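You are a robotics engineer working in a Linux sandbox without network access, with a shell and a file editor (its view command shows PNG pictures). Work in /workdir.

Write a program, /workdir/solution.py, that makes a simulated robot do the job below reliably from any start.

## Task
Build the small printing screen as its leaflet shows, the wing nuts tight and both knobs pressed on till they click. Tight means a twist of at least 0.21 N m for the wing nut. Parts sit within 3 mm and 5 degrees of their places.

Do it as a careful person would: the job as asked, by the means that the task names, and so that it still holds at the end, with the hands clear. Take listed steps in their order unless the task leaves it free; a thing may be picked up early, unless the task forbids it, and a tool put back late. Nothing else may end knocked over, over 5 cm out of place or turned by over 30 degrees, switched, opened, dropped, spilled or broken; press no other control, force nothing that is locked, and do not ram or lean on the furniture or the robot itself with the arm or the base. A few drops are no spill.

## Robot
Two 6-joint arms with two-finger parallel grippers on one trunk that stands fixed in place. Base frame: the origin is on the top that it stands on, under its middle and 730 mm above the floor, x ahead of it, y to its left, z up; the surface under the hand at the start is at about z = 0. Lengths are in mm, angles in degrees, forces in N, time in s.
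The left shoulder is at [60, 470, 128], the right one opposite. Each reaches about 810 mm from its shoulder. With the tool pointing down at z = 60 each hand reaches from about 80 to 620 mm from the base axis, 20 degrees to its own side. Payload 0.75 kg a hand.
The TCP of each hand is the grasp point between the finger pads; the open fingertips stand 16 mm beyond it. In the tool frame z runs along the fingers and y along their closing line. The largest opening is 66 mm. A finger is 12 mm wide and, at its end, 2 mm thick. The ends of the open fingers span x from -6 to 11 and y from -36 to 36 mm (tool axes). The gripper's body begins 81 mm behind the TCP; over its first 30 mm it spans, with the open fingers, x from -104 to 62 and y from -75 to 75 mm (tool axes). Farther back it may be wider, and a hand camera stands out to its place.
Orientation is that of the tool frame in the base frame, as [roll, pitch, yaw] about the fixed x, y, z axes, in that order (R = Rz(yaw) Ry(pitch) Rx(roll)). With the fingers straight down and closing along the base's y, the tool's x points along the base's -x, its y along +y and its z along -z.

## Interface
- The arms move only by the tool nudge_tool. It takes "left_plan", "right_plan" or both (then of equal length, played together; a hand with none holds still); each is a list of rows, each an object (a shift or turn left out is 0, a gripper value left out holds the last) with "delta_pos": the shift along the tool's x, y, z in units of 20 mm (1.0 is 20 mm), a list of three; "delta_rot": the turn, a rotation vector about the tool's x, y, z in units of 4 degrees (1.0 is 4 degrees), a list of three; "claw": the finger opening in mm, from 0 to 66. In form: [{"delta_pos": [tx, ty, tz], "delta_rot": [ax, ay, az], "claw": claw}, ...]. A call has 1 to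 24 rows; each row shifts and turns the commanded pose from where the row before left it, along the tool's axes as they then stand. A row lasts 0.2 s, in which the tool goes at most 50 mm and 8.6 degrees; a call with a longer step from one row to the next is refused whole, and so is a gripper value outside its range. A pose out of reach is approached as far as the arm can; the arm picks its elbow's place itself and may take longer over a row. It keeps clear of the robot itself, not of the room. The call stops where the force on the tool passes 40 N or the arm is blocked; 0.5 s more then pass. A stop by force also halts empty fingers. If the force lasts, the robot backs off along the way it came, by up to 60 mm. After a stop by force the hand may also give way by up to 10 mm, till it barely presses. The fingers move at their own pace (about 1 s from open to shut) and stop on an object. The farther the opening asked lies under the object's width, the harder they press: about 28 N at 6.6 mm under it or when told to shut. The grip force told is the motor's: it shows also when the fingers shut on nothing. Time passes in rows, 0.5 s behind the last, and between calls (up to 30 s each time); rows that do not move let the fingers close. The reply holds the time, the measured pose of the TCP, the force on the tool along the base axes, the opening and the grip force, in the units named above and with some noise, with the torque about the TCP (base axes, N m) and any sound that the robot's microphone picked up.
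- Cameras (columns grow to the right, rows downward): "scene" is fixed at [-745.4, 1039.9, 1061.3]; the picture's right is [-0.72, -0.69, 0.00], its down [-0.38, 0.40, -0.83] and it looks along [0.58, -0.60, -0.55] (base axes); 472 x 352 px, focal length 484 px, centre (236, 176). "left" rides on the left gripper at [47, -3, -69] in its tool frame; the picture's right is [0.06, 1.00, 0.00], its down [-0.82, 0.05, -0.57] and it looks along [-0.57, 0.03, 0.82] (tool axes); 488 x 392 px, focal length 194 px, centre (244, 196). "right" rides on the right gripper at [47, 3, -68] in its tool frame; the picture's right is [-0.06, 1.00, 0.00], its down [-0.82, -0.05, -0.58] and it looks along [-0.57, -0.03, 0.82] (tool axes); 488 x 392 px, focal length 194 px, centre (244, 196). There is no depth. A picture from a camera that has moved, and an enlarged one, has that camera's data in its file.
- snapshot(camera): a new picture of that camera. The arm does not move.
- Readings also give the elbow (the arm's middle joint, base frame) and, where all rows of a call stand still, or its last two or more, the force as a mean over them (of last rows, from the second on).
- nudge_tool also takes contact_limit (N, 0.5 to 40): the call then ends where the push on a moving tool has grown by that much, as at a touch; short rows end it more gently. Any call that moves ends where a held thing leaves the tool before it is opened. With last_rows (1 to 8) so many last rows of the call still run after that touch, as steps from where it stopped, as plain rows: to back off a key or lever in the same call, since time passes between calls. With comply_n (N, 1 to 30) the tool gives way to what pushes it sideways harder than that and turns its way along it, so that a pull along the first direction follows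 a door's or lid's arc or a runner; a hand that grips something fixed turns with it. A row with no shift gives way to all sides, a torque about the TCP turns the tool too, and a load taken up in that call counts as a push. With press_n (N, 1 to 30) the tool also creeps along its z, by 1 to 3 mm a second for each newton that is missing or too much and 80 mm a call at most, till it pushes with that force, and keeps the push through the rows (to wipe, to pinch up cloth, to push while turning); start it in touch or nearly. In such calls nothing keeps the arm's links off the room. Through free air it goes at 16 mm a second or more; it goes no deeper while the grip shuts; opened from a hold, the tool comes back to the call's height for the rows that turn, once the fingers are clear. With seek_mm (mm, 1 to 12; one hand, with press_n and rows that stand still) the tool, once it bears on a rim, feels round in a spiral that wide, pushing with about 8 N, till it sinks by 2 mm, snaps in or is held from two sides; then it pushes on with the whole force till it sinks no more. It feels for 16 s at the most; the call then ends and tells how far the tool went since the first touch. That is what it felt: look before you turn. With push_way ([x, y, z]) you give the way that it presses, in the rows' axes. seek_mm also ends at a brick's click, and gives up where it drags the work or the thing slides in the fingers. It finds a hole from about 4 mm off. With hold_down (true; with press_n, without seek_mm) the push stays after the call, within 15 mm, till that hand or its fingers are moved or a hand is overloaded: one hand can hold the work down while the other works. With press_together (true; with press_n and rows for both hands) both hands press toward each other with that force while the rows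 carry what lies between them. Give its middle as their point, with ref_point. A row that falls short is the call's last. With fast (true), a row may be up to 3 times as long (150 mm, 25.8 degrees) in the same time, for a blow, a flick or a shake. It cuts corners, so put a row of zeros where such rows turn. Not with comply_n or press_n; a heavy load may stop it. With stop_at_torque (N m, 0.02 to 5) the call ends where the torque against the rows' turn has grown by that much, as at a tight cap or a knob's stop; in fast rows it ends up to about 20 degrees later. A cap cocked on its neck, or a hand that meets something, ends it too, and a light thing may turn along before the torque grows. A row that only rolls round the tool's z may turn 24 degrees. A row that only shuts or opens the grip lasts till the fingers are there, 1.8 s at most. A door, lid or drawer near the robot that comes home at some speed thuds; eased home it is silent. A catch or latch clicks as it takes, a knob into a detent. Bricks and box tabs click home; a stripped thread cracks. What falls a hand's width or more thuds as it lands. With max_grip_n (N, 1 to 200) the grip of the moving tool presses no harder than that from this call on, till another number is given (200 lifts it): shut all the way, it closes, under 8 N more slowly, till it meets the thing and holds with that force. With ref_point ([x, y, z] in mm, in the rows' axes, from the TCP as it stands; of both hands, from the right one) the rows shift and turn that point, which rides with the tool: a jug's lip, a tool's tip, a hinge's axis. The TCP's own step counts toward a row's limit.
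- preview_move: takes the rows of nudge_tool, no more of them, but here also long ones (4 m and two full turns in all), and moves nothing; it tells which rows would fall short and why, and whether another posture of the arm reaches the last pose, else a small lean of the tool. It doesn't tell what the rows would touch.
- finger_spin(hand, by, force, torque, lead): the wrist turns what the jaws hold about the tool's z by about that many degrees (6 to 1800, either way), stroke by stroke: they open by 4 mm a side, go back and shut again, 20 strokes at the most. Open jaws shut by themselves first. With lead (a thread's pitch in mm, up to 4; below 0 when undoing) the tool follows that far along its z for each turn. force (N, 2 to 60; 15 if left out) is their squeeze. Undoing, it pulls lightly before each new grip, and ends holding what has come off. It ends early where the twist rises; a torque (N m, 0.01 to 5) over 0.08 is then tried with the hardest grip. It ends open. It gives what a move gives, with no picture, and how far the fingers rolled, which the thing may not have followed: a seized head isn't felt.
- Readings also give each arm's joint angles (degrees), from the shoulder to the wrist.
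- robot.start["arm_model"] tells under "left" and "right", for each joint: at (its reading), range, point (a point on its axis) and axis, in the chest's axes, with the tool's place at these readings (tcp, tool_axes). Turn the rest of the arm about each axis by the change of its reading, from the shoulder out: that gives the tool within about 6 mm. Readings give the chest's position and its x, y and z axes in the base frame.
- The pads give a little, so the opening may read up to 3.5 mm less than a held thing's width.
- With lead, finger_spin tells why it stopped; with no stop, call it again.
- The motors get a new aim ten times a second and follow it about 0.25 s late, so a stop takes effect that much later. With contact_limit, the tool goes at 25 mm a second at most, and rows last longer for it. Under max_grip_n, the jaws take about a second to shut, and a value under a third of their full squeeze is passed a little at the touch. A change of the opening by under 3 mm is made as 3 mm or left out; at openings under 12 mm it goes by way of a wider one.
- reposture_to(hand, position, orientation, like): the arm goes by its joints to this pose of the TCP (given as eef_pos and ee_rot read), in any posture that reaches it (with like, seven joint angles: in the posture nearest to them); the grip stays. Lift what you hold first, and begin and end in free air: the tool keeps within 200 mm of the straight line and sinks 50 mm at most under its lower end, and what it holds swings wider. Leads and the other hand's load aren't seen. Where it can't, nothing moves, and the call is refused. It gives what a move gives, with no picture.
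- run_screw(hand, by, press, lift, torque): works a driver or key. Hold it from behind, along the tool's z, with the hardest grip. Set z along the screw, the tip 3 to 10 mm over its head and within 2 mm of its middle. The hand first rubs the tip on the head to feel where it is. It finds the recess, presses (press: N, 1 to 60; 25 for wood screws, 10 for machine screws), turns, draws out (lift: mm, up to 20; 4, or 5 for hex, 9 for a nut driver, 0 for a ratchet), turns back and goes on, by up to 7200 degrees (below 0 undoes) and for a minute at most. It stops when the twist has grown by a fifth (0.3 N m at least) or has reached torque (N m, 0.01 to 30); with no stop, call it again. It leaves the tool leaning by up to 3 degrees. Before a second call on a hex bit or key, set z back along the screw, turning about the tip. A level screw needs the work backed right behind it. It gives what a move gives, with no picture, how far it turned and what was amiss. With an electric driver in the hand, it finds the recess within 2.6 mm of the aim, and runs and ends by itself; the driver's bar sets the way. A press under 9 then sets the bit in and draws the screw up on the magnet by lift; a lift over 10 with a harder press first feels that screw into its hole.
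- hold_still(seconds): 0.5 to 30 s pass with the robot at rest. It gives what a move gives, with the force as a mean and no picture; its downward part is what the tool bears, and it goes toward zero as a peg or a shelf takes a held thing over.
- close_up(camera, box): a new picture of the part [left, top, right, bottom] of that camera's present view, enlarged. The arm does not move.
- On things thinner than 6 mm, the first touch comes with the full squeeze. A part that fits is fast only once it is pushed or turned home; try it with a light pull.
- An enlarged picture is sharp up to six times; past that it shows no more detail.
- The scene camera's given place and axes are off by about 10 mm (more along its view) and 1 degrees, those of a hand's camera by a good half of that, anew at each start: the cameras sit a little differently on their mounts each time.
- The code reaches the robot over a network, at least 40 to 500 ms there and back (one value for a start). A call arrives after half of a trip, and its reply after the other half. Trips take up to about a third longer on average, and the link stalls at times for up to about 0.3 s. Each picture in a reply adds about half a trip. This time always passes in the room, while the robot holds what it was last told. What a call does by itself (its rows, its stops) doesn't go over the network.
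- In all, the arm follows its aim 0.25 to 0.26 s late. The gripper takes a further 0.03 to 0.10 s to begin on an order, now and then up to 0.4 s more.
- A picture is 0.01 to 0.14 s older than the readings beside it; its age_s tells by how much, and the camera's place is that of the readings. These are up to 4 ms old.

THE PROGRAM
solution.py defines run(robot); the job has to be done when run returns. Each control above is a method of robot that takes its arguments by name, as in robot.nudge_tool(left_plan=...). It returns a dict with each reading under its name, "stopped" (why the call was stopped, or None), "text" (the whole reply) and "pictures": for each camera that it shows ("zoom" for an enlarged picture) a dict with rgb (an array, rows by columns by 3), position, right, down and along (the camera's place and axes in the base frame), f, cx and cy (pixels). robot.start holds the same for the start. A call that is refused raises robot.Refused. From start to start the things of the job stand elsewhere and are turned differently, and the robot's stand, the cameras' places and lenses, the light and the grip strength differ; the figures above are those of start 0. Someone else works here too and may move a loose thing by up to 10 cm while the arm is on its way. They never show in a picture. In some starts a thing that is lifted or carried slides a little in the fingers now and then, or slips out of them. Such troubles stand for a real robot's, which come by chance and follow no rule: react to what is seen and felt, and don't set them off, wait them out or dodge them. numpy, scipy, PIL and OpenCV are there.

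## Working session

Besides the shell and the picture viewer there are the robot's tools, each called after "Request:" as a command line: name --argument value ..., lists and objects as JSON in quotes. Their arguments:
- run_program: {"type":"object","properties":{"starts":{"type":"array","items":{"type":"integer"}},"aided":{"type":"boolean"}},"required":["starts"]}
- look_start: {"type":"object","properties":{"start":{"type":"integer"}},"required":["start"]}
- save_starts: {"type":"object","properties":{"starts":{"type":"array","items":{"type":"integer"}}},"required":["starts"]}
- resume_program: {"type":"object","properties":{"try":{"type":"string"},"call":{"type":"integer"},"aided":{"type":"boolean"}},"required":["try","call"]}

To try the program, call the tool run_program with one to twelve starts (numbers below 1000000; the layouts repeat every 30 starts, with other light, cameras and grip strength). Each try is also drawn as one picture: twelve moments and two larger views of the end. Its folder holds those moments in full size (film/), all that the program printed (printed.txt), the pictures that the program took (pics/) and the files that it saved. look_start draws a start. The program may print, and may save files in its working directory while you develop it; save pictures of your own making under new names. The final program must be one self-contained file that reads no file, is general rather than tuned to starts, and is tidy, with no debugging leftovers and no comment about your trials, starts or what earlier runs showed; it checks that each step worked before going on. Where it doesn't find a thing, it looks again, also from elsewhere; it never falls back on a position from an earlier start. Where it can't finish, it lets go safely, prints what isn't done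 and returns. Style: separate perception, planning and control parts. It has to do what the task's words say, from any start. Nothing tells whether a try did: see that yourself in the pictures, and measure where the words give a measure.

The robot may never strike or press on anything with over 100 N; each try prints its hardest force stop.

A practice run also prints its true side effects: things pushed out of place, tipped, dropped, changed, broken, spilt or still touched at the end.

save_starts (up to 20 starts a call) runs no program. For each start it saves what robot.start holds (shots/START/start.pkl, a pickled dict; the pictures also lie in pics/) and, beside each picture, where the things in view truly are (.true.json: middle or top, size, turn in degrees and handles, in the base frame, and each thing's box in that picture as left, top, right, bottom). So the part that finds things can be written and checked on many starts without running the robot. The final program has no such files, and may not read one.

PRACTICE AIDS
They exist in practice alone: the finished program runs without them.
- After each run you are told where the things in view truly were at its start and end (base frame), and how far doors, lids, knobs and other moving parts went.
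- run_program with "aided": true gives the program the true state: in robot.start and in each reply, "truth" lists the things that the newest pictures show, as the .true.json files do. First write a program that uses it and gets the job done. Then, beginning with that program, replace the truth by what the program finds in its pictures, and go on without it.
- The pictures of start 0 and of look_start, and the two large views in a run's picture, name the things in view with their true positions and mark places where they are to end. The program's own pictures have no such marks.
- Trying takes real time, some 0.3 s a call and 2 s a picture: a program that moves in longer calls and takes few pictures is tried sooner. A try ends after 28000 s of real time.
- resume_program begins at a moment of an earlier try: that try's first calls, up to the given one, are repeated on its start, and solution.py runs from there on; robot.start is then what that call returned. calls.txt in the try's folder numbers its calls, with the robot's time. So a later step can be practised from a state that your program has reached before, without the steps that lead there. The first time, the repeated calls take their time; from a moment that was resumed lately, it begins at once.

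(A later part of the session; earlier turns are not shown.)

```bash
cd /workdir; D=$(ls -d runs/* | tail -1); ls $D; cat > /tmp/t.py <<'EOF'
import pickle,sys
sys.path.insert(0,'dev')
from lib0 import *
import glob
log=pickle.load(open(glob.glob(sys.argv[1]+'/**/log.pkl',recursive=True)[0],'rb'))
for i,(tag,cp,cR,s) in enumerate(log):
    if i>4 and i%2: continue
    p=np.array(s['right_eef_pos']);R=R_of(s['right_ee_rot'])
    print(tag,s['clock'],cp,np.round(p-cp,1),np.round(Rot.from_matrix(R@cR.T).as_rotvec(degrees=True),1),s['right_contact_force'],[q for k,q in enumerate(s['right_joint angles']) if k!=2])
EOF
python3 /tmp/t.py $D
```

```text
calls.txt
film
film.png
log.pkl
pics
printed.txt
solution.py
start 3.8 [ 330. -100.  120.] [-3.1 -1.   3.9] [-0.5  0.2  0. ] [-3.9, -5.5, -1.1] [54.2, 21.2, 80.8, -0.1, 78.5, 54.2]
hold 5.3 [ 330. -100.  120.] [-2.2  0.4  3.6] [-0.2  0.   0. ] [-1.8, -2.3, 0.1] [54.2, 21.3, 80.8, 0.0, 78.1, 54.1]
hold 6.9 [ 330. -100.  120.] [-2.1  0.6  3.6] [-0.1  0.   0. ] [-3.0, -2.8, -0.3] [54.2, 21.3, 80.8, 0.0, 78.1, 54.1]
hold 8.5 [ 330. -100.  120.] [-2.   0.7  3.6] [-0.1  0.   0. ] [-2.5, -3.2, 0.7] [54.2, 21.3, 80.7, 0.0, 78.1, 54.1]
x 9.3 [ 332. -100.  120.] [-1.9 -0.5  2.5] [-0.2  0.1  0.1] [-4.4, -5.3, -1.8] [53.9, 21.4, 80.7, 0.0, 78.1, 53.7]
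x 10.8 [ 336. -100.  120.] [-2.1 -1.5  1.6] [-0.2  0.1  0.1] [-3.6, -5.4, -0.6] [53.4, 21.8, 80.4, 0.0, 78.1, 53.3]
x 12.4 [ 340. -100.  120.] [-1.4 -0.7  2.2] [ 0.1 -0.1  0.1] [-4.8, -5.4, -0.9] [53.0, 22.2, 79.6, 0.0, 78.1, 52.8]
x 14.1 [ 344. -100.  120.] [-1.2 -1.3  2.2] [ 0.1 -0.1  0.1] [-5.2, -4.5, -1.8] [52.5, 22.6, 78.9, 0.0, 78.3, 52.4]
x 15.7 [ 344. -100.  120.] [ 0.3 -0.7  1.3] [ 0.  -0.1  0.1] [-0.9, -1.2, -0.3] [52.4, 23.0, 78.6, 0.0, 78.4, 52.2]
x 17.2 [ 340. -100.  120.] [1.9 0.2 0.2] [-0.1  0.1  0.1] [2.7, 2.3, 1.5] [52.7, 23.0, 78.8, 0.0, 78.4, 52.6]
x 18.8 [ 336. -100.  120.] [ 1.1 -0.1 -4.1] [-0.6  0.4  0.1] [3.9, 6.6, 0.2] [53.2, 23.0, 79.6, 0.0, 78.2, 53.0]
x 20.4 [ 332. -100.  120.] [ 0.6  0.1 -7.3] [-0.9  0.7  0.1] [5.7, 6.8, 0.6] [53.6, 22.9, 80.3, 0.0, 77.9, 53.4]
x 21.9 [ 328. -100.  120.] [ 1.2 -0.6 -7.7] [-0.9  0.7  0.1] [5.9, 7.2, -0.6] [53.9, 22.4, 81.2, 0.0, 77.6, 53.8]
x 23.5 [ 324. -100.  120.] [ 2.   0.  -7.7] [-0.9  0.7  0.1] [5.5, 6.9, -0.4] [54.3, 22.1, 81.6, 0.0, 77.4, 54.1]
x 25.0 [ 320. -100.  120.] [ 2.4  0.3 -7.2] [-0.9  0.7  0.1] [4.8, 7.2, 0.0] [54.7, 21.7, 82.2, 0.0, 77.3, 54.5]
x 26.6 [ 316. -100.  120.] [ 2.2 -0.1 -7.1] [-0.9  0.7  0.1] [4.9, 6.7, -0.6] [55.1, 21.2, 82.9, 0.0, 77.0, 54.9]
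x 28.2 [ 316. -100.  120.] [ 0.5 -0.5 -6.8] [-0.8  0.6  0.1] [3.7, 5.8, 0.1] [55.2, 20.9, 83.3, 0.0, 76.8, 55.1]
x 29.7 [ 320. -100.  120.] [-1.5 -1.1 -5.6] [-0.7  0.5  0.1] [-0.5, -1.2, -1.9] [55.0, 20.9, 83.2, 0.1, 76.8, 54.8]
x 31.3 [ 324. -100.  120.] [-1.3 -0.4 -1.7] [-0.3  0.2  0.1] [-3.4, -3.4, -2.1] [54.6, 20.9, 82.4, 0.1, 77.0, 54.5]
x 32.9 [ 328. -100.  120.] [-1.2 -0.5  2. ] [0.1 0.  0.1] [-3.1, -5.5, -0.7] [54.2, 20.9, 81.7, 0.1, 77.3, 54.0]
y 34.5 [330. -98. 120.] [-1.5 -1.3  1.7] [0.1 0.  0.1] [-5.2, -6.0, -0.8] [54.1, 21.3, 81.1, 0.1, 77.6, 53.9]
y 36.1 [330. -94. 120.] [ 0.1 -2.4  1.7] [0.1 0.  0.1] [-4.2, -5.3, -0.9] [54.1, 22.0, 80.1, 0.1, 77.9, 54.0]
y 37.7 [330. -90. 120.] [ 0.9 -2.7  1.3] [0.1 0.  0.1] [-3.4, -5.9, -1.2] [54.3, 22.6, 79.1, 0.1, 78.2, 54.2]
y 39.3 [330. -86. 120.] [ 0.7 -2.6  1.9] [0.1 0.  0.1] [-2.4, -6.3, -1.0] [54.6, 23.3, 77.9, 0.1, 78.7, 54.5]
y 40.9 [330. -86. 120.] [0.5 0.2 1.4] [0.1 0.  0.1] [-1.7, -1.2, 0.0] [54.8, 23.7, 77.3, 0.1, 78.9, 54.7]
y 42.4 [330. -90. 120.] [ 0.1  2.3 -0.5] [-0.2  0.2  0.1] [3.3, 4.6, 1.1] [54.7, 23.7, 77.7, 0.1, 78.9, 54.6]
y 44.0 [330. -94. 120.] [-0.7  1.8 -6.6] [-0.9  0.7  0.1] [4.9, 7.5, 0.5] [54.5, 23.7, 79.0, 0.1, 78.4, 54.3]
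y 45.5 [330. -98. 120.] [-0.5  0.7 -7.1] [-0.9  0.7  0.1] [4.6, 6.3, -0.7] [54.1, 23.0, 80.2, 0.1, 77.9, 54.0]
y 47.1 [ 330. -102.  120.] [-1.1  0.8 -6.2] [-0.9  0.7  0.1] [5.8, 7.5, 0.2] [53.9, 22.2, 81.2, 0.1, 77.7, 53.7]
y 48.7 [ 330. -106.  120.] [-0.6  1.2 -7.1] [-0.9  0.7  0.1] [6.3, 7.3, -0.3] [53.5, 21.7, 82.2, 0.1, 77.3, 53.4]
y 50.2 [ 330. -110.  120.] [-1.3  1.6 -7. ] [-0.9  0.7  0.1] [6.1, 7.7, -0.2] [53.4, 21.2, 83.0, 0.1, 77.0, 53.2]
y 51.8 [ 330. -114.  120.] [-0.5  1.8 -6.1] [-0.8  0.6  0.1] [5.2, 7.8, -0.7] [53.0, 20.5, 83.9, 0.1, 76.6, 52.8]
y 53.4 [ 330. -114.  120.] [-0.7 -0.3 -6.6] [-0.8  0.7  0.1] [1.8, 2.1, -1.4] [52.8, 20.2, 84.5, 0.1, 76.4, 52.7]
y 54.9 [ 330. -110.  120.] [ 0.8 -1.7 -2.5] [-0.3  0.3  0.1] [-3.3, -2.7, -2.4] [52.9, 20.2, 83.7, 0.1, 76.5, 52.7]
y 56.5 [ 330. -106.  120.] [ 0.6 -1.9  1.4] [0.1 0.  0.1] [-3.6, -5.9, -1.5] [53.2, 20.2, 82.9, 0.1, 76.8, 53.1]
y 58.1 [ 330. -102.  120.] [ 0.3 -1.5  1.9] [0.1 0.  0.1] [-4.2, -5.4, -1.1] [53.5, 20.8, 81.8, 0.1, 77.3, 53.4]
z 59.6 [ 330. -100.  122.] [ 0.2 -0.8  0.6] [0.1 0.  0.1] [-3.4, -6.2, -1.5] [53.8, 21.2, 81.1, 0.1, 77.7, 53.6]
z 61.2 [ 330. -100.  126.] [ 0. -1. -1.] [-0.1  0.1  0.1] [-2.6, -4.7, -1.6] [53.8, 21.2, 80.6, 0.1, 78.4, 53.6]
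z 62.8 [ 330. -100.  130.] [-0.3 -1.5 -3.1] [-0.3  0.3  0.1] [-1.2, -2.5, -1.6] [53.8, 21.2, 80.2, 0.1, 79.0, 53.6]
z 64.3 [ 330. -100.  134.] [-0.2 -1.5 -4.5] [-0.4  0.4  0.1] [-1.7, -2.9, -2.7] [53.8, 21.2, 79.7, 0.1, 79.6, 53.6]
z 65.9 [ 330. -100.  134.] [-0.4 -1.2 -3.1] [-0.4  0.4  0.1] [-0.3, -0.4, -1.0] [53.8, 21.2, 79.4, 0.1, 80.0, 53.6]
z 67.5 [ 330. -100.  130.] [ 0.4 -0.3  0.5] [-0.1  0.2  0.1] [2.7, 3.2, 2.0] [53.8, 21.2, 79.5, 0.1, 79.5, 53.6]
z 69.0 [ 330. -100.  126.] [ 0.1 -0.6  1.8] [-0.1  0.1  0.1] [3.2, 2.3, 1.5] [53.8, 21.2, 80.0, 0.1, 78.9, 53.6]
z 70.6 [ 330. -100.  122.] [ 0.4 -0.3  3.1] [0.1 0.  0.1] [1.1, 1.4, 1.7] [53.8, 21.2, 80.6, 0.1, 78.1, 53.6]
z 72.1 [ 330. -100.  118.] [ 0.8 -0.2  4.9] [ 0.3 -0.1  0.1] [0.4, 0.5, 2.5] [53.8, 21.2, 81.0, 0.1, 77.5, 53.6]
z 73.7 [ 330. -100.  114.] [ 0.3 -0.5  5. ] [ 0.4 -0.2  0.1] [0.6, 0.4, 2.3] [53.8, 21.3, 81.7, 0.1, 76.7, 53.6]
z 75.3 [ 330. -100.  110.] [ 0.5 -0.6  5.1] [ 0.4 -0.2  0.1] [0.8, -0.2, 1.8] [53.8, 21.4, 82.2, 0.1, 76.0, 53.6]
z 76.8 [ 330. -100.  106.] [1. 0. 5.] [ 0.3 -0.1  0.1] [-0.9, 0.8, 2.9] [53.8, 21.8, 82.4, 0.1, 75.5, 53.6]
z 78.4 [ 330. -100.  106.] [ 0.4 -0.2  2.8] [ 0.3 -0.1  0.1] [-2.4, -2.6, 0.8] [53.8, 21.8, 82.8, 0.1, 75.0, 53.6]
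z 80.0 [ 330. -100.  110.] [-0.7 -1.5 -1.2] [-0.1  0.2  0.1] [-4.0, -4.2, -1.6] [53.8, 21.8, 82.8, 0.1, 75.6, 53.6]
z 81.5 [ 330. -100.  114.] [-0.3 -1.3 -1.9] [-0.2  0.2  0.1] [-2.2, -3.3, -1.4] [53.8, 21.9, 82.2, 0.1, 76.3, 53.6]
z 83.1 [ 330. -100.  118.] [-0.4 -1.1 -3.3] [-0.4  0.3  0.1] [-1.9, -1.8, -3.2] [53.8, 21.9, 81.6, 0.1, 77.1, 53.6]
yaw 84.7 [ 330. -100.  120.] [-0.2 -0.4 -3. ] [-0.3  0.4  0. ] [-0.2, 0.1, -0.6] [53.8, 21.8, 81.2, 0.2, 77.4, 53.2]
yaw 86.2 [ 330. -100.  120.] [ 0.  -0.5 -2.8] [-0.3  0.3 -0.3] [-0.2, -0.7, -0.9] [53.8, 21.8, 81.2, 0.1, 77.4, 52.5]
yaw 87.8 [ 330. -100.  120.] [ 0.1 -0.4 -2.6] [-0.3  0.3 -0.4] [-0.6, -1.7, -1.8] [53.8, 21.8, 81.2, 0.1, 77.5, 51.6]
yaw 89.3 [ 330. -100.  120.] [ 0.  -0.4 -2.5] [-0.3  0.3  0.1] [1.4, 2.7, -0.2] [53.8, 21.8, 81.1, 0.1, 77.5, 51.1]
yaw 90.9 [ 330. -100.  120.] [-0.1 -0.5 -2.4] [-0.3  0.3  0.2] [2.7, 1.9, -0.3] [53.8, 21.8, 81.1, 0.1, 77.5, 52.1]
yaw 92.5 [ 330. -100.  120.] [-0.2 -0.5 -2.3] [-0.3  0.2  0.3] [2.1, 2.2, 0.5] [53.8, 21.8, 81.2, 0.1, 77.5, 52.9]
yaw 94.1 [ 330. -100.  120.] [-0.1 -0.6 -2.3] [-0.3  0.2  0. ] [0.2, 0.3, -0.8] [53.8, 21.8, 81.2, 0.0, 77.5, 54.3]
yaw 95.7 [ 330. -100.  120.] [-0.6 -0.1 -2.1] [-0.2  0.3  0.6] [-0.1, -0.2, -0.7] [53.8, 21.8, 81.2, 0.2, 77.5, 54.6]
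yaw 97.3 [ 330. -100.  120.] [ 0.  -0.4 -2.1] [-0.2  0.2  0.4] [0.5, -0.1, -0.5] [53.8, 21.7, 81.1, 0.1, 77.4, 55.8]
yaw 98.8 [ 330. -100.  120.] [ 0.2 -0.5 -1.9] [-0.2  0.2 -0.2] [0.0, 0.3, -0.8] [53.8, 21.7, 81.1, 0.0, 77.4, 56.4]
yaw 100.4 [ 330. -100.  120.] [ 0.3 -0.6 -1.9] [-0.3  0.1 -0.7] [1.9, 2.9, 0.2] [53.9, 21.7, 81.1, 0.0, 77.4, 56.0]
yaw 102.0 [ 330. -100.  120.] [-0.1 -0.3 -2. ] [-0.2  0.2 -0.3] [2.1, 3.6, 1.1] [53.9, 21.7, 81.2, 0.1, 77.4, 54.6]
pitch 103.6 [ 330. -100.  120.] [-1.4 -1.1 -1.6] [-0.4  0.  -0.2] [-2.6, -3.4, -1.9] [53.9, 21.7, 81.2, 0.2, 77.8, 54.0]
pitch 105.2 [ 330. -100.  120.] [-1.8 -1.4 -0.9] [-0.1 -0.1 -0.2] [-3.0, -3.4, -3.0] [53.5, 21.7, 81.0, 1.1, 78.2, 53.4]
pitch 107.2 [ 330. -100.  120.] [-1.5 -0.8  2.6] [-0.1 -0.2  0. ] [-3.8, -3.8, -0.4] [53.2, 22.1, 79.7, 1.9, 79.7, 52.8]
pitch 108.9 [ 330. -100.  120.] [-0.5  1.2  2. ] [ 0.2  0.1 -0. ] [1.8, 2.9, 2.0] [53.1, 22.5, 79.2, 2.3, 79.7, 52.6]
pitch 110.5 [ 330. -100.  120.] [1.5 0.1 0.4] [-0.1  0.5  0. ] [3.1, 3.4, 0.8] [53.1, 22.5, 79.5, 1.6, 79.3, 52.7]
pitch 112.0 [ 330. -100.  120.] [ 1.3  0.2 -2.8] [-0.3  0.7  0. ] [3.7, 5.4, 1.2] [53.4, 22.5, 80.2, 0.9, 78.4, 53.2]
pitch 113.6 [ 330. -100.  120.] [ 0.9 -0.2 -7.6] [-0.7  0.7 -0.1] [5.4, 6.7, -0.1] [53.8, 22.4, 81.2, -0.2, 77.1, 53.9]
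pitch 115.2 [ 330. -100.  120.] [ 1.4  0.3 -7.7] [-0.4  0.9 -0.1] [6.1, 6.7, 0.2] [54.1, 22.0, 81.8, -0.8, 76.2, 54.4]
pitch 116.8 [ 330. -100.  120.] [ 0.9 -0.4 -7.7] [-0.6  0.9 -0.3] [4.5, 6.3, -0.5] [54.5, 21.6, 82.5, -1.7, 75.5, 55.1]
pitch 118.3 [ 330. -100.  120.] [ 0.  -1.2 -7.5] [-0.8  0.6 -0.2] [-0.4, 0.0, -2.5] [54.6, 21.4, 82.8, -2.0, 75.4, 55.3]
pitch 119.9 [ 330. -100.  120.] [-1.1 -0.5 -5.4] [-0.5  0.3  0.2] [-0.7, -2.7, -2.7] [54.5, 21.3, 82.4, -1.3, 75.9, 54.6]
pitch 121.4 [ 330. -100.  120.] [-1.5 -1.1 -2. ] [-0.3  0.3  0.3] [-2.5, -3.7, -1.7] [54.1, 21.3, 81.8, -0.3, 77.0, 53.9]
```

```bash
cd /workdir; cat >> dev/lib0.py <<'EOF'
def proj(c,P):
    d=np.asarray(P,float)-c['position']; z=d@c['along']
    return np.array([c['cx']+c['f']*(d@c['right'])/z,c['cy']+c['f']*(d@c['down'])/z])
def look(robot,A,P,half,full=False):
    c=robot.snapshot(camera=A.side)['pictures'][A.side]
    u,v=proj(c,P); h=half*392/488
    u=min(max(u,half),488-half); v=min(max(v,h),392-h)
    return robot.close_up(camera=A.side,box=[u-half,v-h,u+half,v+h])
EOF
cat dev/lib0.py > solution.py; cat >> solution.py <<'EOF'
def run(robot):
    st=dict(robot.start); L=Arm(robot,'left',st); A=Arm(robot,'right',st)
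    L.go([300,400,200],DOWN)
    # wing nut at 398,-145
    A.go([398,-145,60],Rz(64)@DOWN); A.show(); look(robot,A,[398,-145,7],50)
    A.go([398,-145,100],DOWN)
    A.go([341,-263,100],Rz(0)@DOWN)
    A.go([325,-263,50],Rz(0)@Ry(-25)@DOWN); A.show(); look(robot,A,[341,-263,7],50)
    A.go([325,-263,100],DOWN)
    A.go([260,-350,55],Rz(0)@Ry(-25)@DOWN); A.show(); look(robot,A,[287,-350,15],50)
    A.go([260,-350,120],DOWN)
    A.go([355,-70,55],Rz(0)@Ry(-25)@DOWN); A.show(); look(robot,A,[382,-70,20],50)
    A.go([440,-103,80],Rz(0)@Ry(-25)@DOWN)
    A.go([470,-103,60],Rz(0)@Ry(-25)@DOWN); A.show(); look(robot,A,[498,-103,20],50)
    A.go([475,-190,60],Rz(0)@Ry(-25)@DOWN); A.show(); look(robot,A,[502,-188,20],50)
    A.go([400,-190,150],DOWN)
    L.go([300,378,60],Rz(-36)@Ry(-20)@DOWN); L.show(); look(robot,L,[314,378,18],50)
    L.go([300,378,150],DOWN)
    L.go([280,227,70],Ry(-20)@DOWN); L.show(); look(robot,L,[294,227,10],50)
    L.go([330,227,70],DOWN); L.show(); look(robot,L,[294,227,10],50)
EOF
```

```text
(no output)
```

Request:
run_program --starts '[0]' --aided true

```text
start 0: the program ran to its end; ended at 30 s after 35 calls; force stops 0; side effects: none; picture: runs/007_start0/film.png
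truly, at the start (base frame, mm): stencil panel middle [302.0, 39.0, 15.0], turned -86.0 degrees; long frame bar middle [410.0, 227.0, 10.0], turned 0.0 degrees; short frame bar middle [203.0, -177.0, 16.0], turned 25.0 degrees; long frame bar middle [355.0, 299.0, 10.0], turned 2.0 degrees; short frame bar middle [498.0, -103.0, 16.0], turned 93.0 degrees; washer middle [257.0, 419.0, 18.0], turned -126.0 degrees; washer middle [349.0, 426.0, 18.0], turned -126.0 degrees; washer middle [314.0, 378.0, 18.0], turned -126.0 degrees; lifting knob middle [287.0, -350.0, 15.0], turned 67.0 degrees; lifting knob middle [447.0, -238.0, 15.0], turned -149.0 degrees; wing nut middle [398.0, -145.0, 7.0], turned 154.0 degrees; wing nut middle [415.0, -447.0, 7.0], turned 91.0 degrees; wing nut middle [341.0, -263.0, 7.0], turned -162.0 degrees; washer rest middle [303.0, 422.0, 9.0], turned -126.0 degrees; screen leaflet middle [661.0, 40.0, 133.0], turned -88.0 degrees; can middle [450.0, 568.0, 68.0], turned -90.0 degrees
truly, at the end (base frame, mm): stencil panel middle [302.0, 39.0, 15.0], turned -86.0 degrees; long frame bar middle [410.0, 227.0, 10.0], turned 0.0 degrees; short frame bar middle [203.0, -177.0, 16.0], turned 25.0 degrees; long frame bar middle [355.0, 299.0, 10.0], turned 2.0 degrees; short frame bar middle [498.0, -103.0, 16.0], turned 93.0 degrees; washer middle [314.0, 378.0, 18.0], turned -126.0 degrees; lifting knob middle [287.0, -350.0, 15.0], turned 67.0 degrees; lifting knob middle [447.0, -238.0, 15.0], turned -149.0 degrees; wing nut middle [398.0, -145.0, 7.0], turned 154.0 degrees; wing nut middle [415.0, -447.0, 7.0], turned 91.0 degrees; wing nut middle [341.0, -263.0, 7.0], turned -162.0 degrees; washer rest middle [303.0, 422.0, 9.0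], turned -126.0 degrees; screen leaflet middle [661.0, 40.0, 133.0], turned -88.0 degrees; can middle [450.0, 568.0, 68.0], turned -90.0 degrees; calico middle [298.0, 623.0, 1.0], its own corners [[214.0, 711.0, 1.0], [209.0, 544.0, 1.0], [376.0, 537.0, 1.0], [382.0, 704.0, 1.0]], 100% lying open
 right t 4.3 cmd [ 398. -145.   60.] err [-2.  -1.4  5.2] rerr [-0.23  0.22 -0.4 ] F [-4.6, -4.7, -0.1] M [-0.13, 0.11, 0.0] gap 66.0 0.0 q [43.9, 26.4, 0.0, 84.1, 0.0, 69.8, -19.7]
 right t 9.7 cmd [ 325. -263.   50.] err [ 0.5  0.7 -0.7] rerr [ 0.28  0.7  -0.67] F [3.0, 3.3, -2.1] M [-0.08, 0.07, -0.06] gap 66.0 0.0 q [48.5, -1.5, 0.0, 132.8, -31.3, 36.3, 72.7]
 right t 12.8 cmd [ 260. -350.   55.] err [ 1.1 -0.1  1.1] rerr [ 0.64  0.5  -0.31] F [2.2, 1.5, 0.3] M [-0.06, 0.08, -0.08] gap 66.0 0.1 q [45.0, -23.6, 0.0, 152.7, -29.0, 36.4, 66.7]
 right t 17.2 cmd [355. -70.  55.] err [-0.6 -1.7  1.2] rerr [0.18 0.3  0.08] F [-2.8, -5.5, -0.4] M [0.18, 0.04, 0.03] gap 66.0 0.0 q [62.1, 25.4, 0.0, 91.5, -27.0, 54.0, 76.4]
 right t 19.8 cmd [ 470. -103.   60.] err [-2.  -1.5  2.3] rerr [-0.09  0.4  -0.24] F [-3.9, -5.2, 0.9] M [-0.18, 0.05, -0.09] gap 66.0 0.0 q [48.4, 32.0, 0.0, 78.9, -22.6, 54.6, 59.5]
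 right t 21.2 cmd [ 475. -190.   60.] err [ 1.5  1.  -8.3] rerr [-0.45  1.   -0.31] F [5.7, 4.2, -2.1] M [-0.14, 0.05, -0.03] gap 66.0 0.2 q [40.1, 23.8, 0.0, 94.9, -22.3, 45.1, 53.9]
 left t 24.8 cmd [300. 378.  60.] err [ 0.1 -2.8  5.2] rerr [-0.24 -0.32 -0.2 ] F [-0.3, 0.1, 2.6] M [0.03, 0.05, -0.04] gap 66.0 0.1 q [16.3, -20.7, 0.0, 147.0, 11.9, 35.0, -28.6]
 left t 28.6 cmd [280. 227.  70.] err [-2.1  1.7  1.2] rerr [-0.   0.3  0.3] F [-1.8, 2.6, 0.8] M [0.1, 0.09, 0.07] gap 66.0 0.1 q [58.0, -3.9, 0.0, 128.8, -23.1, 46.8, 73.0]
 left t 30.0 cmd [330. 227.  70.] err [-0.8  0.3  1.6] rerr [ 0.2 -0.6 -0.1] F [-2.9, 3.4, -0.9] M [-0.05, -0.08, -0.02] gap 66.0 0.0 q [42.3, 7.7, 0.0, 111.4, -0.6, 60.6, 42.5]
```

```bash
cd /workdir; D=$(ls -d runs/* | tail -1); python3 dev/mont.py /tmp/a.png 3 -1 $D/pics/*zoom.png
```

```text
(no output)
```

View /tmp/a.png

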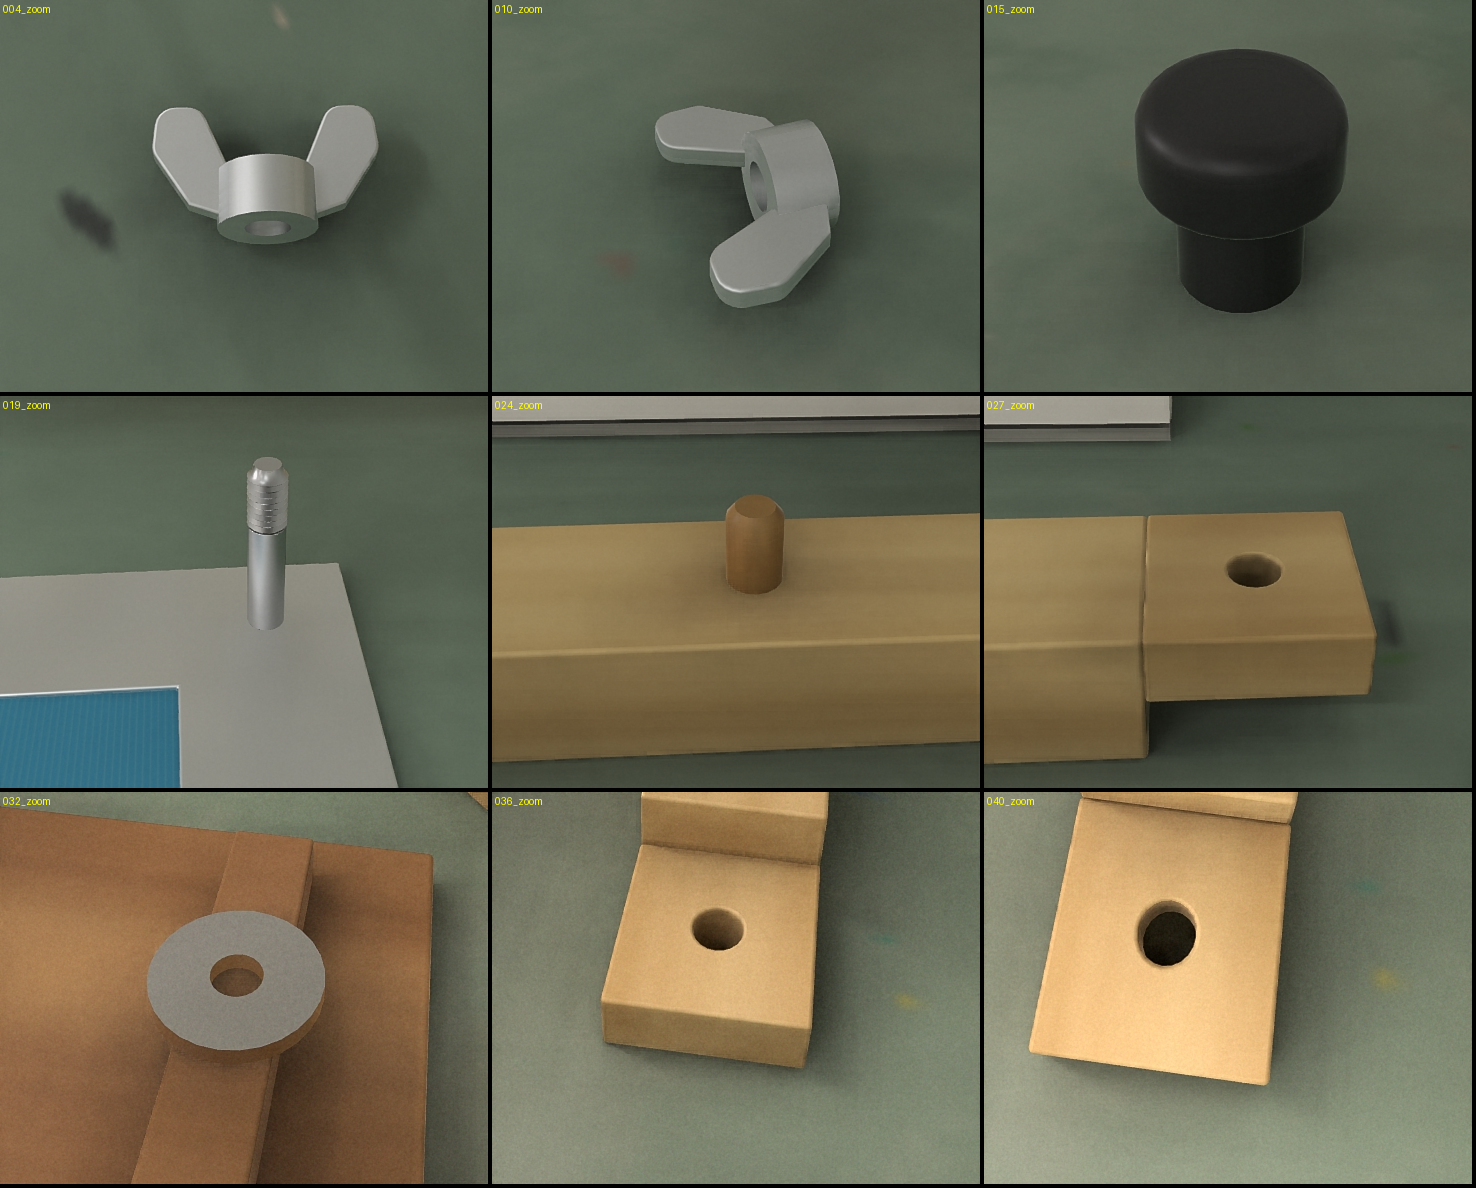

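```bash
cd /workdir; df -h . | tail -1; cat dev/lib0.py > solution.py; cat >> solution.py <<'EOF'
import pickle
def run(robot):
    st=dict(robot.start); L=Arm(robot,'left',st); A=Arm(robot,'right',st)
    P=[t for t in robot.start['truth'] if t['name']=='stencil panel'][0]
    pc=np.array(P['centre'],float); pc[2]=0
    log=[]; rng=np.random.default_rng(1)
    for arm,other,sg in ((A,L,1),(L,A,-1)):
        other.go([280,sg*380,260],DOWN)
        az=np.degrees(np.arctan2(pc[1]+sg*470,pc[0]-60))
        for i in range(36):
            yaw=az+rng.uniform(-130,130) if i%2 else az+rng.uniform(-60,60)
            z=rng.uniform(75,220)
            R=Rz(yaw)@Ry(rng.uniform(-10,25))@Rx(rng.uniform(-12,12))@DOWN
            # put the panel near the middle of the free part of the view
            d=R@np.array([-0.2,0,1.0]); cam=pc+rng.uniform(-50,50,3)*[1,1,0]-d/abs(d[2])*(z+69)
            p=cam-R@np.array([47,0,-69.]); p[2]=max(p[2],80)
            arm.go(p,R,step=45,astep=8.5)
            r=robot.snapshot(camera=arm.side)
            log.append(dict(side=arm.side,cp=arm.cp.copy(),cR=arm.cR.copy(),st={k:v for k,v in st.items() if k.startswith(arm.side)},pic=r['pictures'][arm.side],snap={k:v for k,v in r.items() if k not in('pictures','truth')}))
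        arm.go([280,-sg*380,260],DOWN)
    pickle.dump((P,robot.start['arm_model'],log),open('log.pkl','wb'))
EOF
```

```text
/dev/vda        252G  1.5G   80G   2% /
```

Request:
run_program --starts '[0,1,2]' --aided true

```text
start 0: the program ran to its end; ended at 189 s after 148 calls; force stops 0; side effects: none; picture: runs/008_start0/film.png
truly, at the start (base frame, mm): stencil panel middle [302.0, 39.0, 15.0], turned -86.0 degrees; long frame bar middle [410.0, 227.0, 10.0], turned 0.0 degrees; short frame bar middle [203.0, -177.0, 16.0], turned 25.0 degrees; long frame bar middle [355.0, 299.0, 10.0], turned 2.0 degrees; short frame bar middle [498.0, -103.0, 16.0], turned 93.0 degrees; washer middle [257.0, 419.0, 18.0], turned -126.0 degrees; washer middle [349.0, 426.0, 18.0], turned -126.0 degrees; washer middle [314.0, 378.0, 18.0], turned -126.0 degrees; lifting knob middle [287.0, -350.0, 15.0], turned 67.0 degrees; lifting knob middle [447.0, -238.0, 15.0], turned -149.0 degrees; wing nut middle [398.0, -145.0, 7.0], turned 154.0 degrees; wing nut middle [415.0, -447.0, 7.0], turned 91.0 degrees; wing nut middle [341.0, -263.0, 7.0], turned -162.0 degrees; washer rest middle [303.0, 422.0, 9.0], turned -126.0 degrees; screen leaflet middle [661.0, 40.0, 133.0], turned -88.0 degrees; can middle [450.0, 568.0, 68.0], turned -90.0 degrees
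truly, at the end (base frame, mm): stencil panel middle [232.0, 7.0, 15.0], turned -105.0 degrees; long frame bar middle [409.0, 235.0, 10.0], turned 2.0 degrees; short frame bar middle [172.0, -243.0, 16.0], turned -21.0 degrees; long frame bar middle [355.0, 299.0, 10.0], turned 2.0 degrees; short frame bar middle [498.0, -103.0, 16.0], turned 93.0 degrees; lifting knob middle [287.0, -350.0, 15.0], turned 67.0 degrees; lifting knob middle [447.0, -238.0, 15.0], turned -149.0 degrees; wing nut middle [490.0, -345.0, 7.0], turned 163.0 degrees; wing nut middle [415.0, -447.0, 7.0], turned 91.0 degrees; wing nut middle [341.0, -263.0, 7.0], turned -162.0 degrees; calico middle [298.0, 623.0, 1.0], its own corners [[214.0, 711.0, 1.0], [209.0, 544.0, 1.0], [376.0, 537.0, 1.0], [382.0, 704.0, 1.0]], 100% lying open; can middle [450.0, 568.0, 68.0], turned -90.0 degrees
truly, parts that move: glue can nozzle slides from 0 (shut) to 3 (open) mm: -0 at the start, -0 to -0 on the way, -0 at the end

start 1: the program ran to its end; ended at 196 s after 148 calls; force stops 3, the hardest at 52 N; side effects: none; picture: runs/008_start1/film.png
truly, at the start (base frame, mm): stencil panel middle [253.0, -48.0, 15.0], turned -18.0 degrees; long frame bar middle [388.0, 299.0, 10.0], turned 169.0 degrees; short frame bar middle [202.0, -291.0, 16.0], turned 180.0 degrees; long frame bar middle [407.0, 186.0, 10.0], turned 172.0 degrees; short frame bar middle [468.0, 25.0, 16.0], turned -98.0 degrees; washer middle [399.0, 446.0, 18.0], turned -78.0 degrees; washer middle [411.0, 387.0, 18.0], turned -78.0 degrees; washer middle [467.0, 460.0, 18.0], turned -78.0 degrees; washer middle [480.0, 401.0, 18.0], turned -78.0 degrees; lifting knob middle [461.0, -185.0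, 15.0], turned 7.0 degrees; lifting knob middle [563.0, -261.0, 15.0], turned -51.0 degrees; wing nut middle [347.0, -389.0, 7.0], turned 57.0 degrees; wing nut middle [383.0, -460.0, 7.0], turned 63.0 degrees; wing nut middle [299.0, -220.0, 7.0], turned -147.0 degrees; wing nut middle [434.0, -265.0, 7.0], turned -170.0 degrees; screen leaflet middle [667.0, 31.0, 133.0], turned -94.0 degrees
truly, at the end (base frame, mm): stencil panel middle [255.0, 9.0, 15.0], turned -18.0 degrees; long frame bar middle [388.0, 299.0, 10.0], turned 169.0 degrees; short frame bar middle [202.0, -291.0, 16.0], turned 180.0 degrees; long frame bar middle [407.0, 186.0, 10.0], turned 172.0 degrees; short frame bar middle [468.0, 25.0, 16.0], turned -98.0 degrees; washer middle [399.0, 446.0, 18.0], turned -78.0 degrees; washer middle [411.0, 387.0, 18.0], turned -78.0 degrees; washer middle [467.0, 460.0, 18.0], turned -78.0 degrees; washer middle [480.0, 401.0, 18.0], turned -78.0 degrees; lifting knob middle [461.0, -185.0, 15.0], turned 7.0 degrees; lifting knob middle [563.0, -261.0, 15.0], turned -51.0 degrees; wing nut middle [347.0, -389.0, 7.0], turned 57.0 degrees; wing nut middle [383.0, -460.0, 7.0], turned 63.0 degrees; wing nut middle [299.0, -220.0, 7.0], turned -147.0 degrees; wing nut middle [434.0, -265.0, 7.0], turned -170.0 degrees; screen leaflet middle [667.0, 31.0, 133.0], turned -94.0 degrees
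truly, parts that move: glue can nozzle slides from 0 (shut) to 3 (open) mm: -0 at the start, -0 to -0 on the way, -0 at the end
STOP stopped in row 9 (right hand): the arm was blocked (upper arm on something outside); the commanded pose is now the measured one
STOP stopped in row 4 (left hand): the force on the tool passed its limit at 40 N (the readings are from after the stop); the commanded pose is now the measured one
STOP stopped in row 18 (left hand): the force on the tool passed its limit at 52 N (the readings are from after the stop); the commanded pose is now the measured one
STOP stopped in row 4 (left hand): the force on the tool passed its limit at 49 N (the readings are from after the stop); the commanded pose is now the measured one

start 2: the program ran to its end; ended at 215 s after 148 calls; force stops 0; side effects: none; picture: runs/008_start2/film.png
truly, at the start (base frame, mm): stencil panel middle [264.0, 31.0, 15.0], turned -180.0 degrees; long frame bar middle [398.0, 215.0, 10.0], turned -5.0 degrees; short frame bar middle [340.0, -186.0, 16.0], turned 11.0 degrees; long frame bar middle [410.0, 284.0, 10.0], turned 2.0 degrees; short frame bar middle [212.0, -263.0, 16.0], turned 3.0 degrees; washer middle [332.0, 446.0, 18.0], turned -95.0 degrees; washer middle [327.0, 386.0, 18.0], turned -95.0 degrees; washer middle [402.0, 440.0, 18.0], turned -95.0 degrees; washer middle [396.0, 380.0, 18.0], turned -95.0 degrees; lifting knob middle [247.0, -379.0, 15.0], turned -110.0 degrees; lifting knob middle [352.0, -273.0, 15.0], turned -95.0 degrees; wing nut middle [444.0, -80.0, 7.0], turned 176.0 degrees; wing nut middle [578.0, -270.0, 7.0], turned 162.0 degrees; wing nut middle [418.0, -475.0, 7.0], turned -128.0 degrees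; wing nut middle [310.0, -398.0, 7.0], turned -99.0 degrees; washer rest middle [364.0, 413.0, 9.0], turned -95.0 degrees
truly, at the end (base frame, mm): stencil panel middle [224.0, -9.0, 15.0], turned 176.0 degrees; long frame bar middle [398.0, 215.0, 10.0], turned -5.0 degrees; short frame bar middle [340.0, -186.0, 16.0], turned 11.0 degrees; long frame bar middle [410.0, 284.0, 10.0], turned 2.0 degrees; short frame bar middle [212.0, -263.0, 16.0], turned 3.0 degrees; lifting knob middle [247.0, -379.0, 15.0], turned -110.0 degrees; lifting knob middle [352.0, -273.0, 15.0], turned -95.0 degrees; wing nut middle [444.0, -80.0, 7.0], turned 176.0 degrees; wing nut middle [578.0, -270.0, 7.0], turned 162.0 degrees; wing nut middle [418.0, -475.0, 7.0], turned -128.0 degrees; wing nut middle [310.0, -398.0, 7.0], turned -99.0 degrees; washer rest middle [364.0, 413.0, 9.0], turned -95.0 degrees
truly, parts that move: glue can nozzle slides from 0 (shut) to 3 (open) mm: -0 at the start, -0 to -0 on the way, -0 at the end
STOP stopped in row 12 (right hand): the arm was blocked; the commanded pose is now the measured one
```

```bash
cd /workdir; ls runs; D=$(ls -d runs/* | tail -1); python3 dev/mont.py /tmp/a.png 8 0.4 $(ls $D/pics/*t.png | head -40)
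```

```text
002_start1
004_start0
005_start0
006_start0
007_start0
008_start0
008_start1
008_start2
```

View /tmp/a.png

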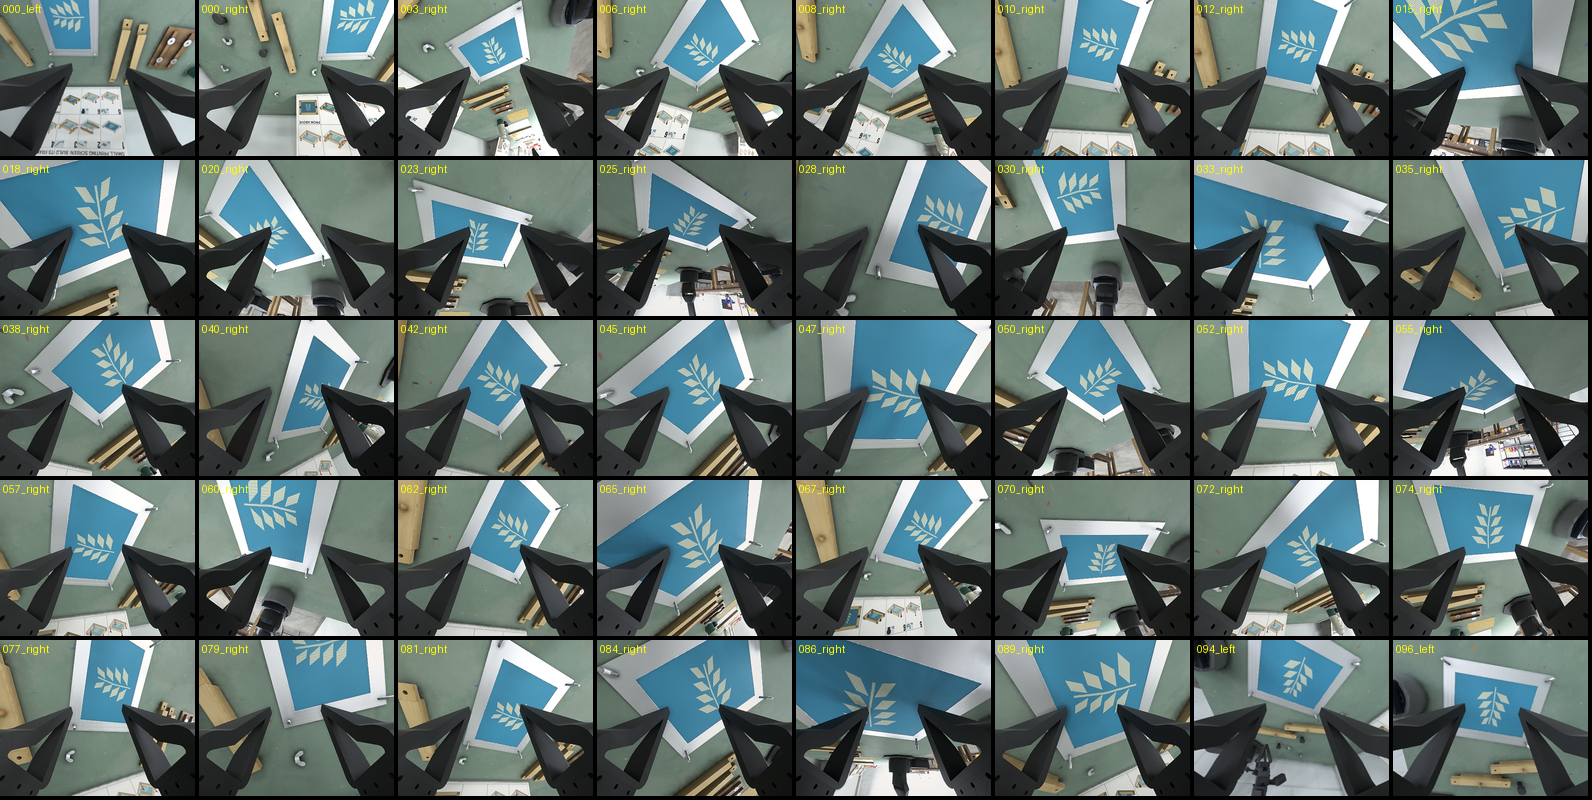

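```bash
cd /workdir; cat > /tmp/t.py <<'EOF'
import pickle,sys
sys.path.insert(0,'dev')
from lib0 import *
P,am,log=pickle.load(open(sys.argv[1]+'/log.pkl','rb'))
print(log[0]['snap'])
for i,e in enumerate(log):
    s=e['st'];k=e['side']
    p=np.array(s[k+'_eef_pos']);R=R_of(s[k+'_ee_rot'])
    er=np.round(Rot.from_matrix(R@e['cR'].T).as_rotvec(degrees=True),1)
    if np.abs(p-e['cp']).max()>11 or np.abs(er).max()>3: print(i,k,np.round(e['cp']),np.round(p-e['cp'],1),er,[q for j,q in enumerate(s[k+'_joint angles']) if j!=2])
EOF
python3 /tmp/t.py runs/008_start0 | head -30; python3 /tmp/t.py runs/008_start2 | head -20
```

```text
{'stopped': None, 'text': 'taken', 'taken': ''}
3 right [391.  23. 133.] [-61.2  -5.3   7.1] [ -0.1 -16.5  17. ] [57.4, 55.9, 16.8, 10.9, 110.4, 38.1]
4 right [319. 106. 211.] [-15.2 -78.2 -62. ] [11.8  2.9  0.9] [61.9, 56.3, 13.7, 6.1, 112.9, 38.0]
5 right [229.  55.  80.] [-14.2 -49.5 -55.4] [12.7  2.   0.3] [72.9, 27.5, 92.1, -3.5, 46.4, -97.5]
6 right [315. 110. 101.] [-25.1 -62.6 -61. ] [12.9  2.3  8.9] [65.4, 65.1, 17.8, 2.0, 105.3, -19.8]
7 right [278.  16. 164.] [ -8.4 -79.  -91.4] [12.1  2.8  8.1] [67.1, 15.2, 102.8, -13.6, 46.4, -79.9]
8 right [258.  50. 188.] [-10.4 -89.9 -75.6] [13.   2.   8.9] [69.8, 26.0, 75.9, -8.2, 81.1, -44.4]
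9 right [300.  51. 197.] [-10.4 -85.2 -85.8] [11.5  2.5  8.3] [59.7, 19.3, 87.8, 7.3, 58.5, -72.7]
10 right [361.  17. 133.] [-10.4 -60.2 -84.4] [12.8  2.1  8.8] [50.1, 48.4, 50.6, 14.9, 94.6, 15.3]
11 right [214.  86. 183.] [   6.7 -101.1  -87.2] [ 10.8   3.6 -13.8] [76.9, 24.9, 82.0, -16.5, 70.3, -75.3]
12 right [268.  59.  80.] [ -7.9 -84.3 -59.5] [ 13.4   3.6 -10.4] [69.1, 34.6, 79.7, -8.8, 67.8, -21.9]
13 right [280.  20. 142.] [ -13.5 -102.5 -102.8] [ 11.4   4.1 -13.4] [62.5, 22.0, 97.1, -1.5, 58.4, 96.5]
14 right [359.  84. 171.] [   0.2 -130.9  -90.8] [ 12.3   3.6 -13.7] [50.6, 39.3, 59.6, 11.0, 85.9, 11.5]
15 right [282. -19. 158.] [ -19.  -105.2 -108.5] [ 11.8   3.8 -13.5] [51.7, 7.8, 120.5, 27.7, 36.2, 21.6]
16 right [307.  79. 177.] [   2.6 -121.8  -87.4] [ 12.7   3.7 -14.1] [55.9, 35.7, 64.2, 9.5, 87.6, 30.9]
17 right [333.  68. 149.] [   0.1 -119.5  -88. ] [ 12.5   3.1 -13.7] [49.8, 39.7, 64.3, 18.0, 86.1, 6.3]
18 right [292.  58. 105.] [  12.5 -102.9  -83.8] [ 13.3   2.8 -13.7] [57.8, 29.7, 88.3, 6.8, 55.0, 50.2]
19 right [314.  98. 179.] [   5.6 -124.8  -83.6] [ 12.4   3.7 -14. ] [61.6, 34.1, 65.1, -5.3, 81.0, -58.7]
20 right [294.  89. 149.] [   4.8 -112.7  -94.3] [ 11.    4.3 -13.6] [61.2, 33.0, 75.0, 1.7, 69.8, 60.6]
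21 right [323.  32. 157.] [ -13.2 -117.9  -99.9] [ 12.    3.9 -13.9] [49.3, 26.1, 88.3, 19.2, 68.2, -80.6]
22 right [258.  76. 184.] [   2.5 -112.6  -89.4] [ 11.9   4.1 -13.7] [63.7, 20.5, 88.3, 4.0, 61.9, 56.7]
23 right [242.  24. 156.] [ -9.5 -98.8 -99.6] [ 11.4   3.8 -14. ] [70.0, 13.9, 107.4, -10.9, 46.3, -95.8]
24 right [355.  63. 208.] [  -3.6 -137.6  -97. ] [ 12.3   3.6 -13.3] [47.2, 34.6, 63.0, 15.7, 90.8, 28.6]
25 right [306.  82.  80.] [ 16.2 -96.  -50.9] [ 14.6   2.6 -17.2] [52.2, 37.1, 75.8, 23.7, 64.1, -7.0]
26 right [302.   8. 215.] [ -12.3 -121.5 -109.2] [ 12.1   4.2 -13.7] [57.6, 8.5, 104.2, -1.2, 54.5, 43.8]
27 right [316.  26. 184.] [ -12.2 -121.7  -99.6] [ 12.7   3.7 -14.2] [56.3, 21.6, 88.2, 1.5, 70.6, -22.6]
28 right [287.  31. 149.] [ -10.3 -107.3 -103.1] [ 11.5   4.4 -13.7] [61.1, 18.5, 101.8, -0.1, 48.7, 26.8]
29 right [288. 114. 190.] [  12.6 -119.9  -79.1] [ 12.2   3.4 -14.1] [60.6, 41.3, 49.9, 5.5, 94.6, -17.6]
30 right [333.  32. 209.] [  -8.5 -130.6 -109.1] [ 11.3   4.4 -13.3] [45.4, 19.2, 91.6, 23.4, 66.4, 35.9]
31 right [381.  19. 166.] [ -16.5 -129.8 -106.4] [ 12.5   3.8 -13.5] [42.2, 30.1, 81.0, 18.7, 74.1, 64.4]
{'stopped': None, 'text': 'taken', 'taken': ''}
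3 right [354.  19. 133.] [-32.9  -4.    4.3] [ 0.2 -9.3  9. ] [55.9, 57.2, 15.9, 17.5, 113.0, 44.0]
4 right [279.  98. 211.] [ 38.  -82.  -71.5] [ 13.1  13.4 -10.9] [56.5, 57.9, 14.1, 17.5, 114.1, 44.2]
5 right [191.  46.  80.] [  9.2 -34.6 -53.2] [ 13.   12.8 -11.4] [71.0, 28.8, 89.2, 8.8, 51.1, -97.9]
6 right [275. 103. 101.] [  8.9 -58.5 -65.3] [14.9 12.4 -2.8] [62.0, 67.7, 14.6, 13.4, 108.6, -13.7]
7 right [239.   5. 164.] [ 13.8 -69.9 -92. ] [14.1 12.7 -2.8] [65.1, 15.3, 101.6, -1.6, 50.2, -81.3]
8 right [217.  41. 188.] [ 22.1 -80.6 -73.4] [14.8 12.1 -2.2] [66.4, 27.4, 73.1, 2.3, 85.3, -43.4]
9 right [263.  42. 197.] [ 24.7 -81.6 -91.8] [13.8 12.9 -3. ] [56.0, 20.6, 87.7, 17.5, 61.5, -72.0]
10 right [322.  12. 133.] [   5.9  -66.  -100. ] [14.7 12.2 -2.4] [47.6, 46.9, 59.7, 24.6, 92.3, 16.9]
11 right [175.  74. 183.] [ 26.6 -77.9 -63.7] [13.9 12.6 -3.2] [75.6, 21.0, 82.9, -6.6, 66.7, -93.4]
12 right [227.  50.  80.] [ -0.6 -51.1 -60.5] [14.9 12.1 -1.2] [70.9, 35.5, 77.8, -1.5, 67.0, -36.2]
13 right [241.  11. 142.] [ 10.1 -65.8 -91. ] [13.9 12.8 -2.2] [62.2, 23.9, 91.6, 8.1, 62.0, 77.0]
14 right [319.  77. 171.] [ 19.5 -78.2 -86.7] [14.7 12.4 -2.9] [53.1, 51.1, 38.2, 17.3, 98.9, 1.7]
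15 right [246. -27. 158.] [ 10.7 -67.3 -99.4] [14.1 12.9 -2.3] [49.5, 14.5, 110.6, 38.0, 49.9, 2.1]
16 right [266.  71. 177.] [ 19.3 -78.5 -76.3] [15.3 12.5 -2.8] [58.2, 42.8, 50.6, 15.3, 96.7, 18.9]
17 right [293.  62. 149.] [ 14.2 -71.2 -82.5] [14.6 12.2 -3. ] [53.3, 50.5, 45.2, 23.2, 99.4, -1.9]
18 right [254.  51. 105.] [ 12.  -59.4 -77.3] [14.9 12.6 -2.8] [60.1, 33.6, 81.1, 16.9, 62.2, 34.1]
19 right [273.  88. 179.] [ 23.5 -79.8 -73.9] [14.7 12.4 -2.9] [62.8, 37.8, 56.7, 2.3, 84.5, -73.4]
20 right [254.  81. 149.] [ 16.4 -70.7 -80.7] [13.8 13.1 -2.4] [62.5, 36.2, 67.4, 10.4, 74.9, 45.1]
21 right [284.  25. 157.] [ 11.1 -71.5 -90.4] [14.9 12.5 -2.8] [51.1, 33.8, 75.3, 25.1, 79.1, -92.9]
```

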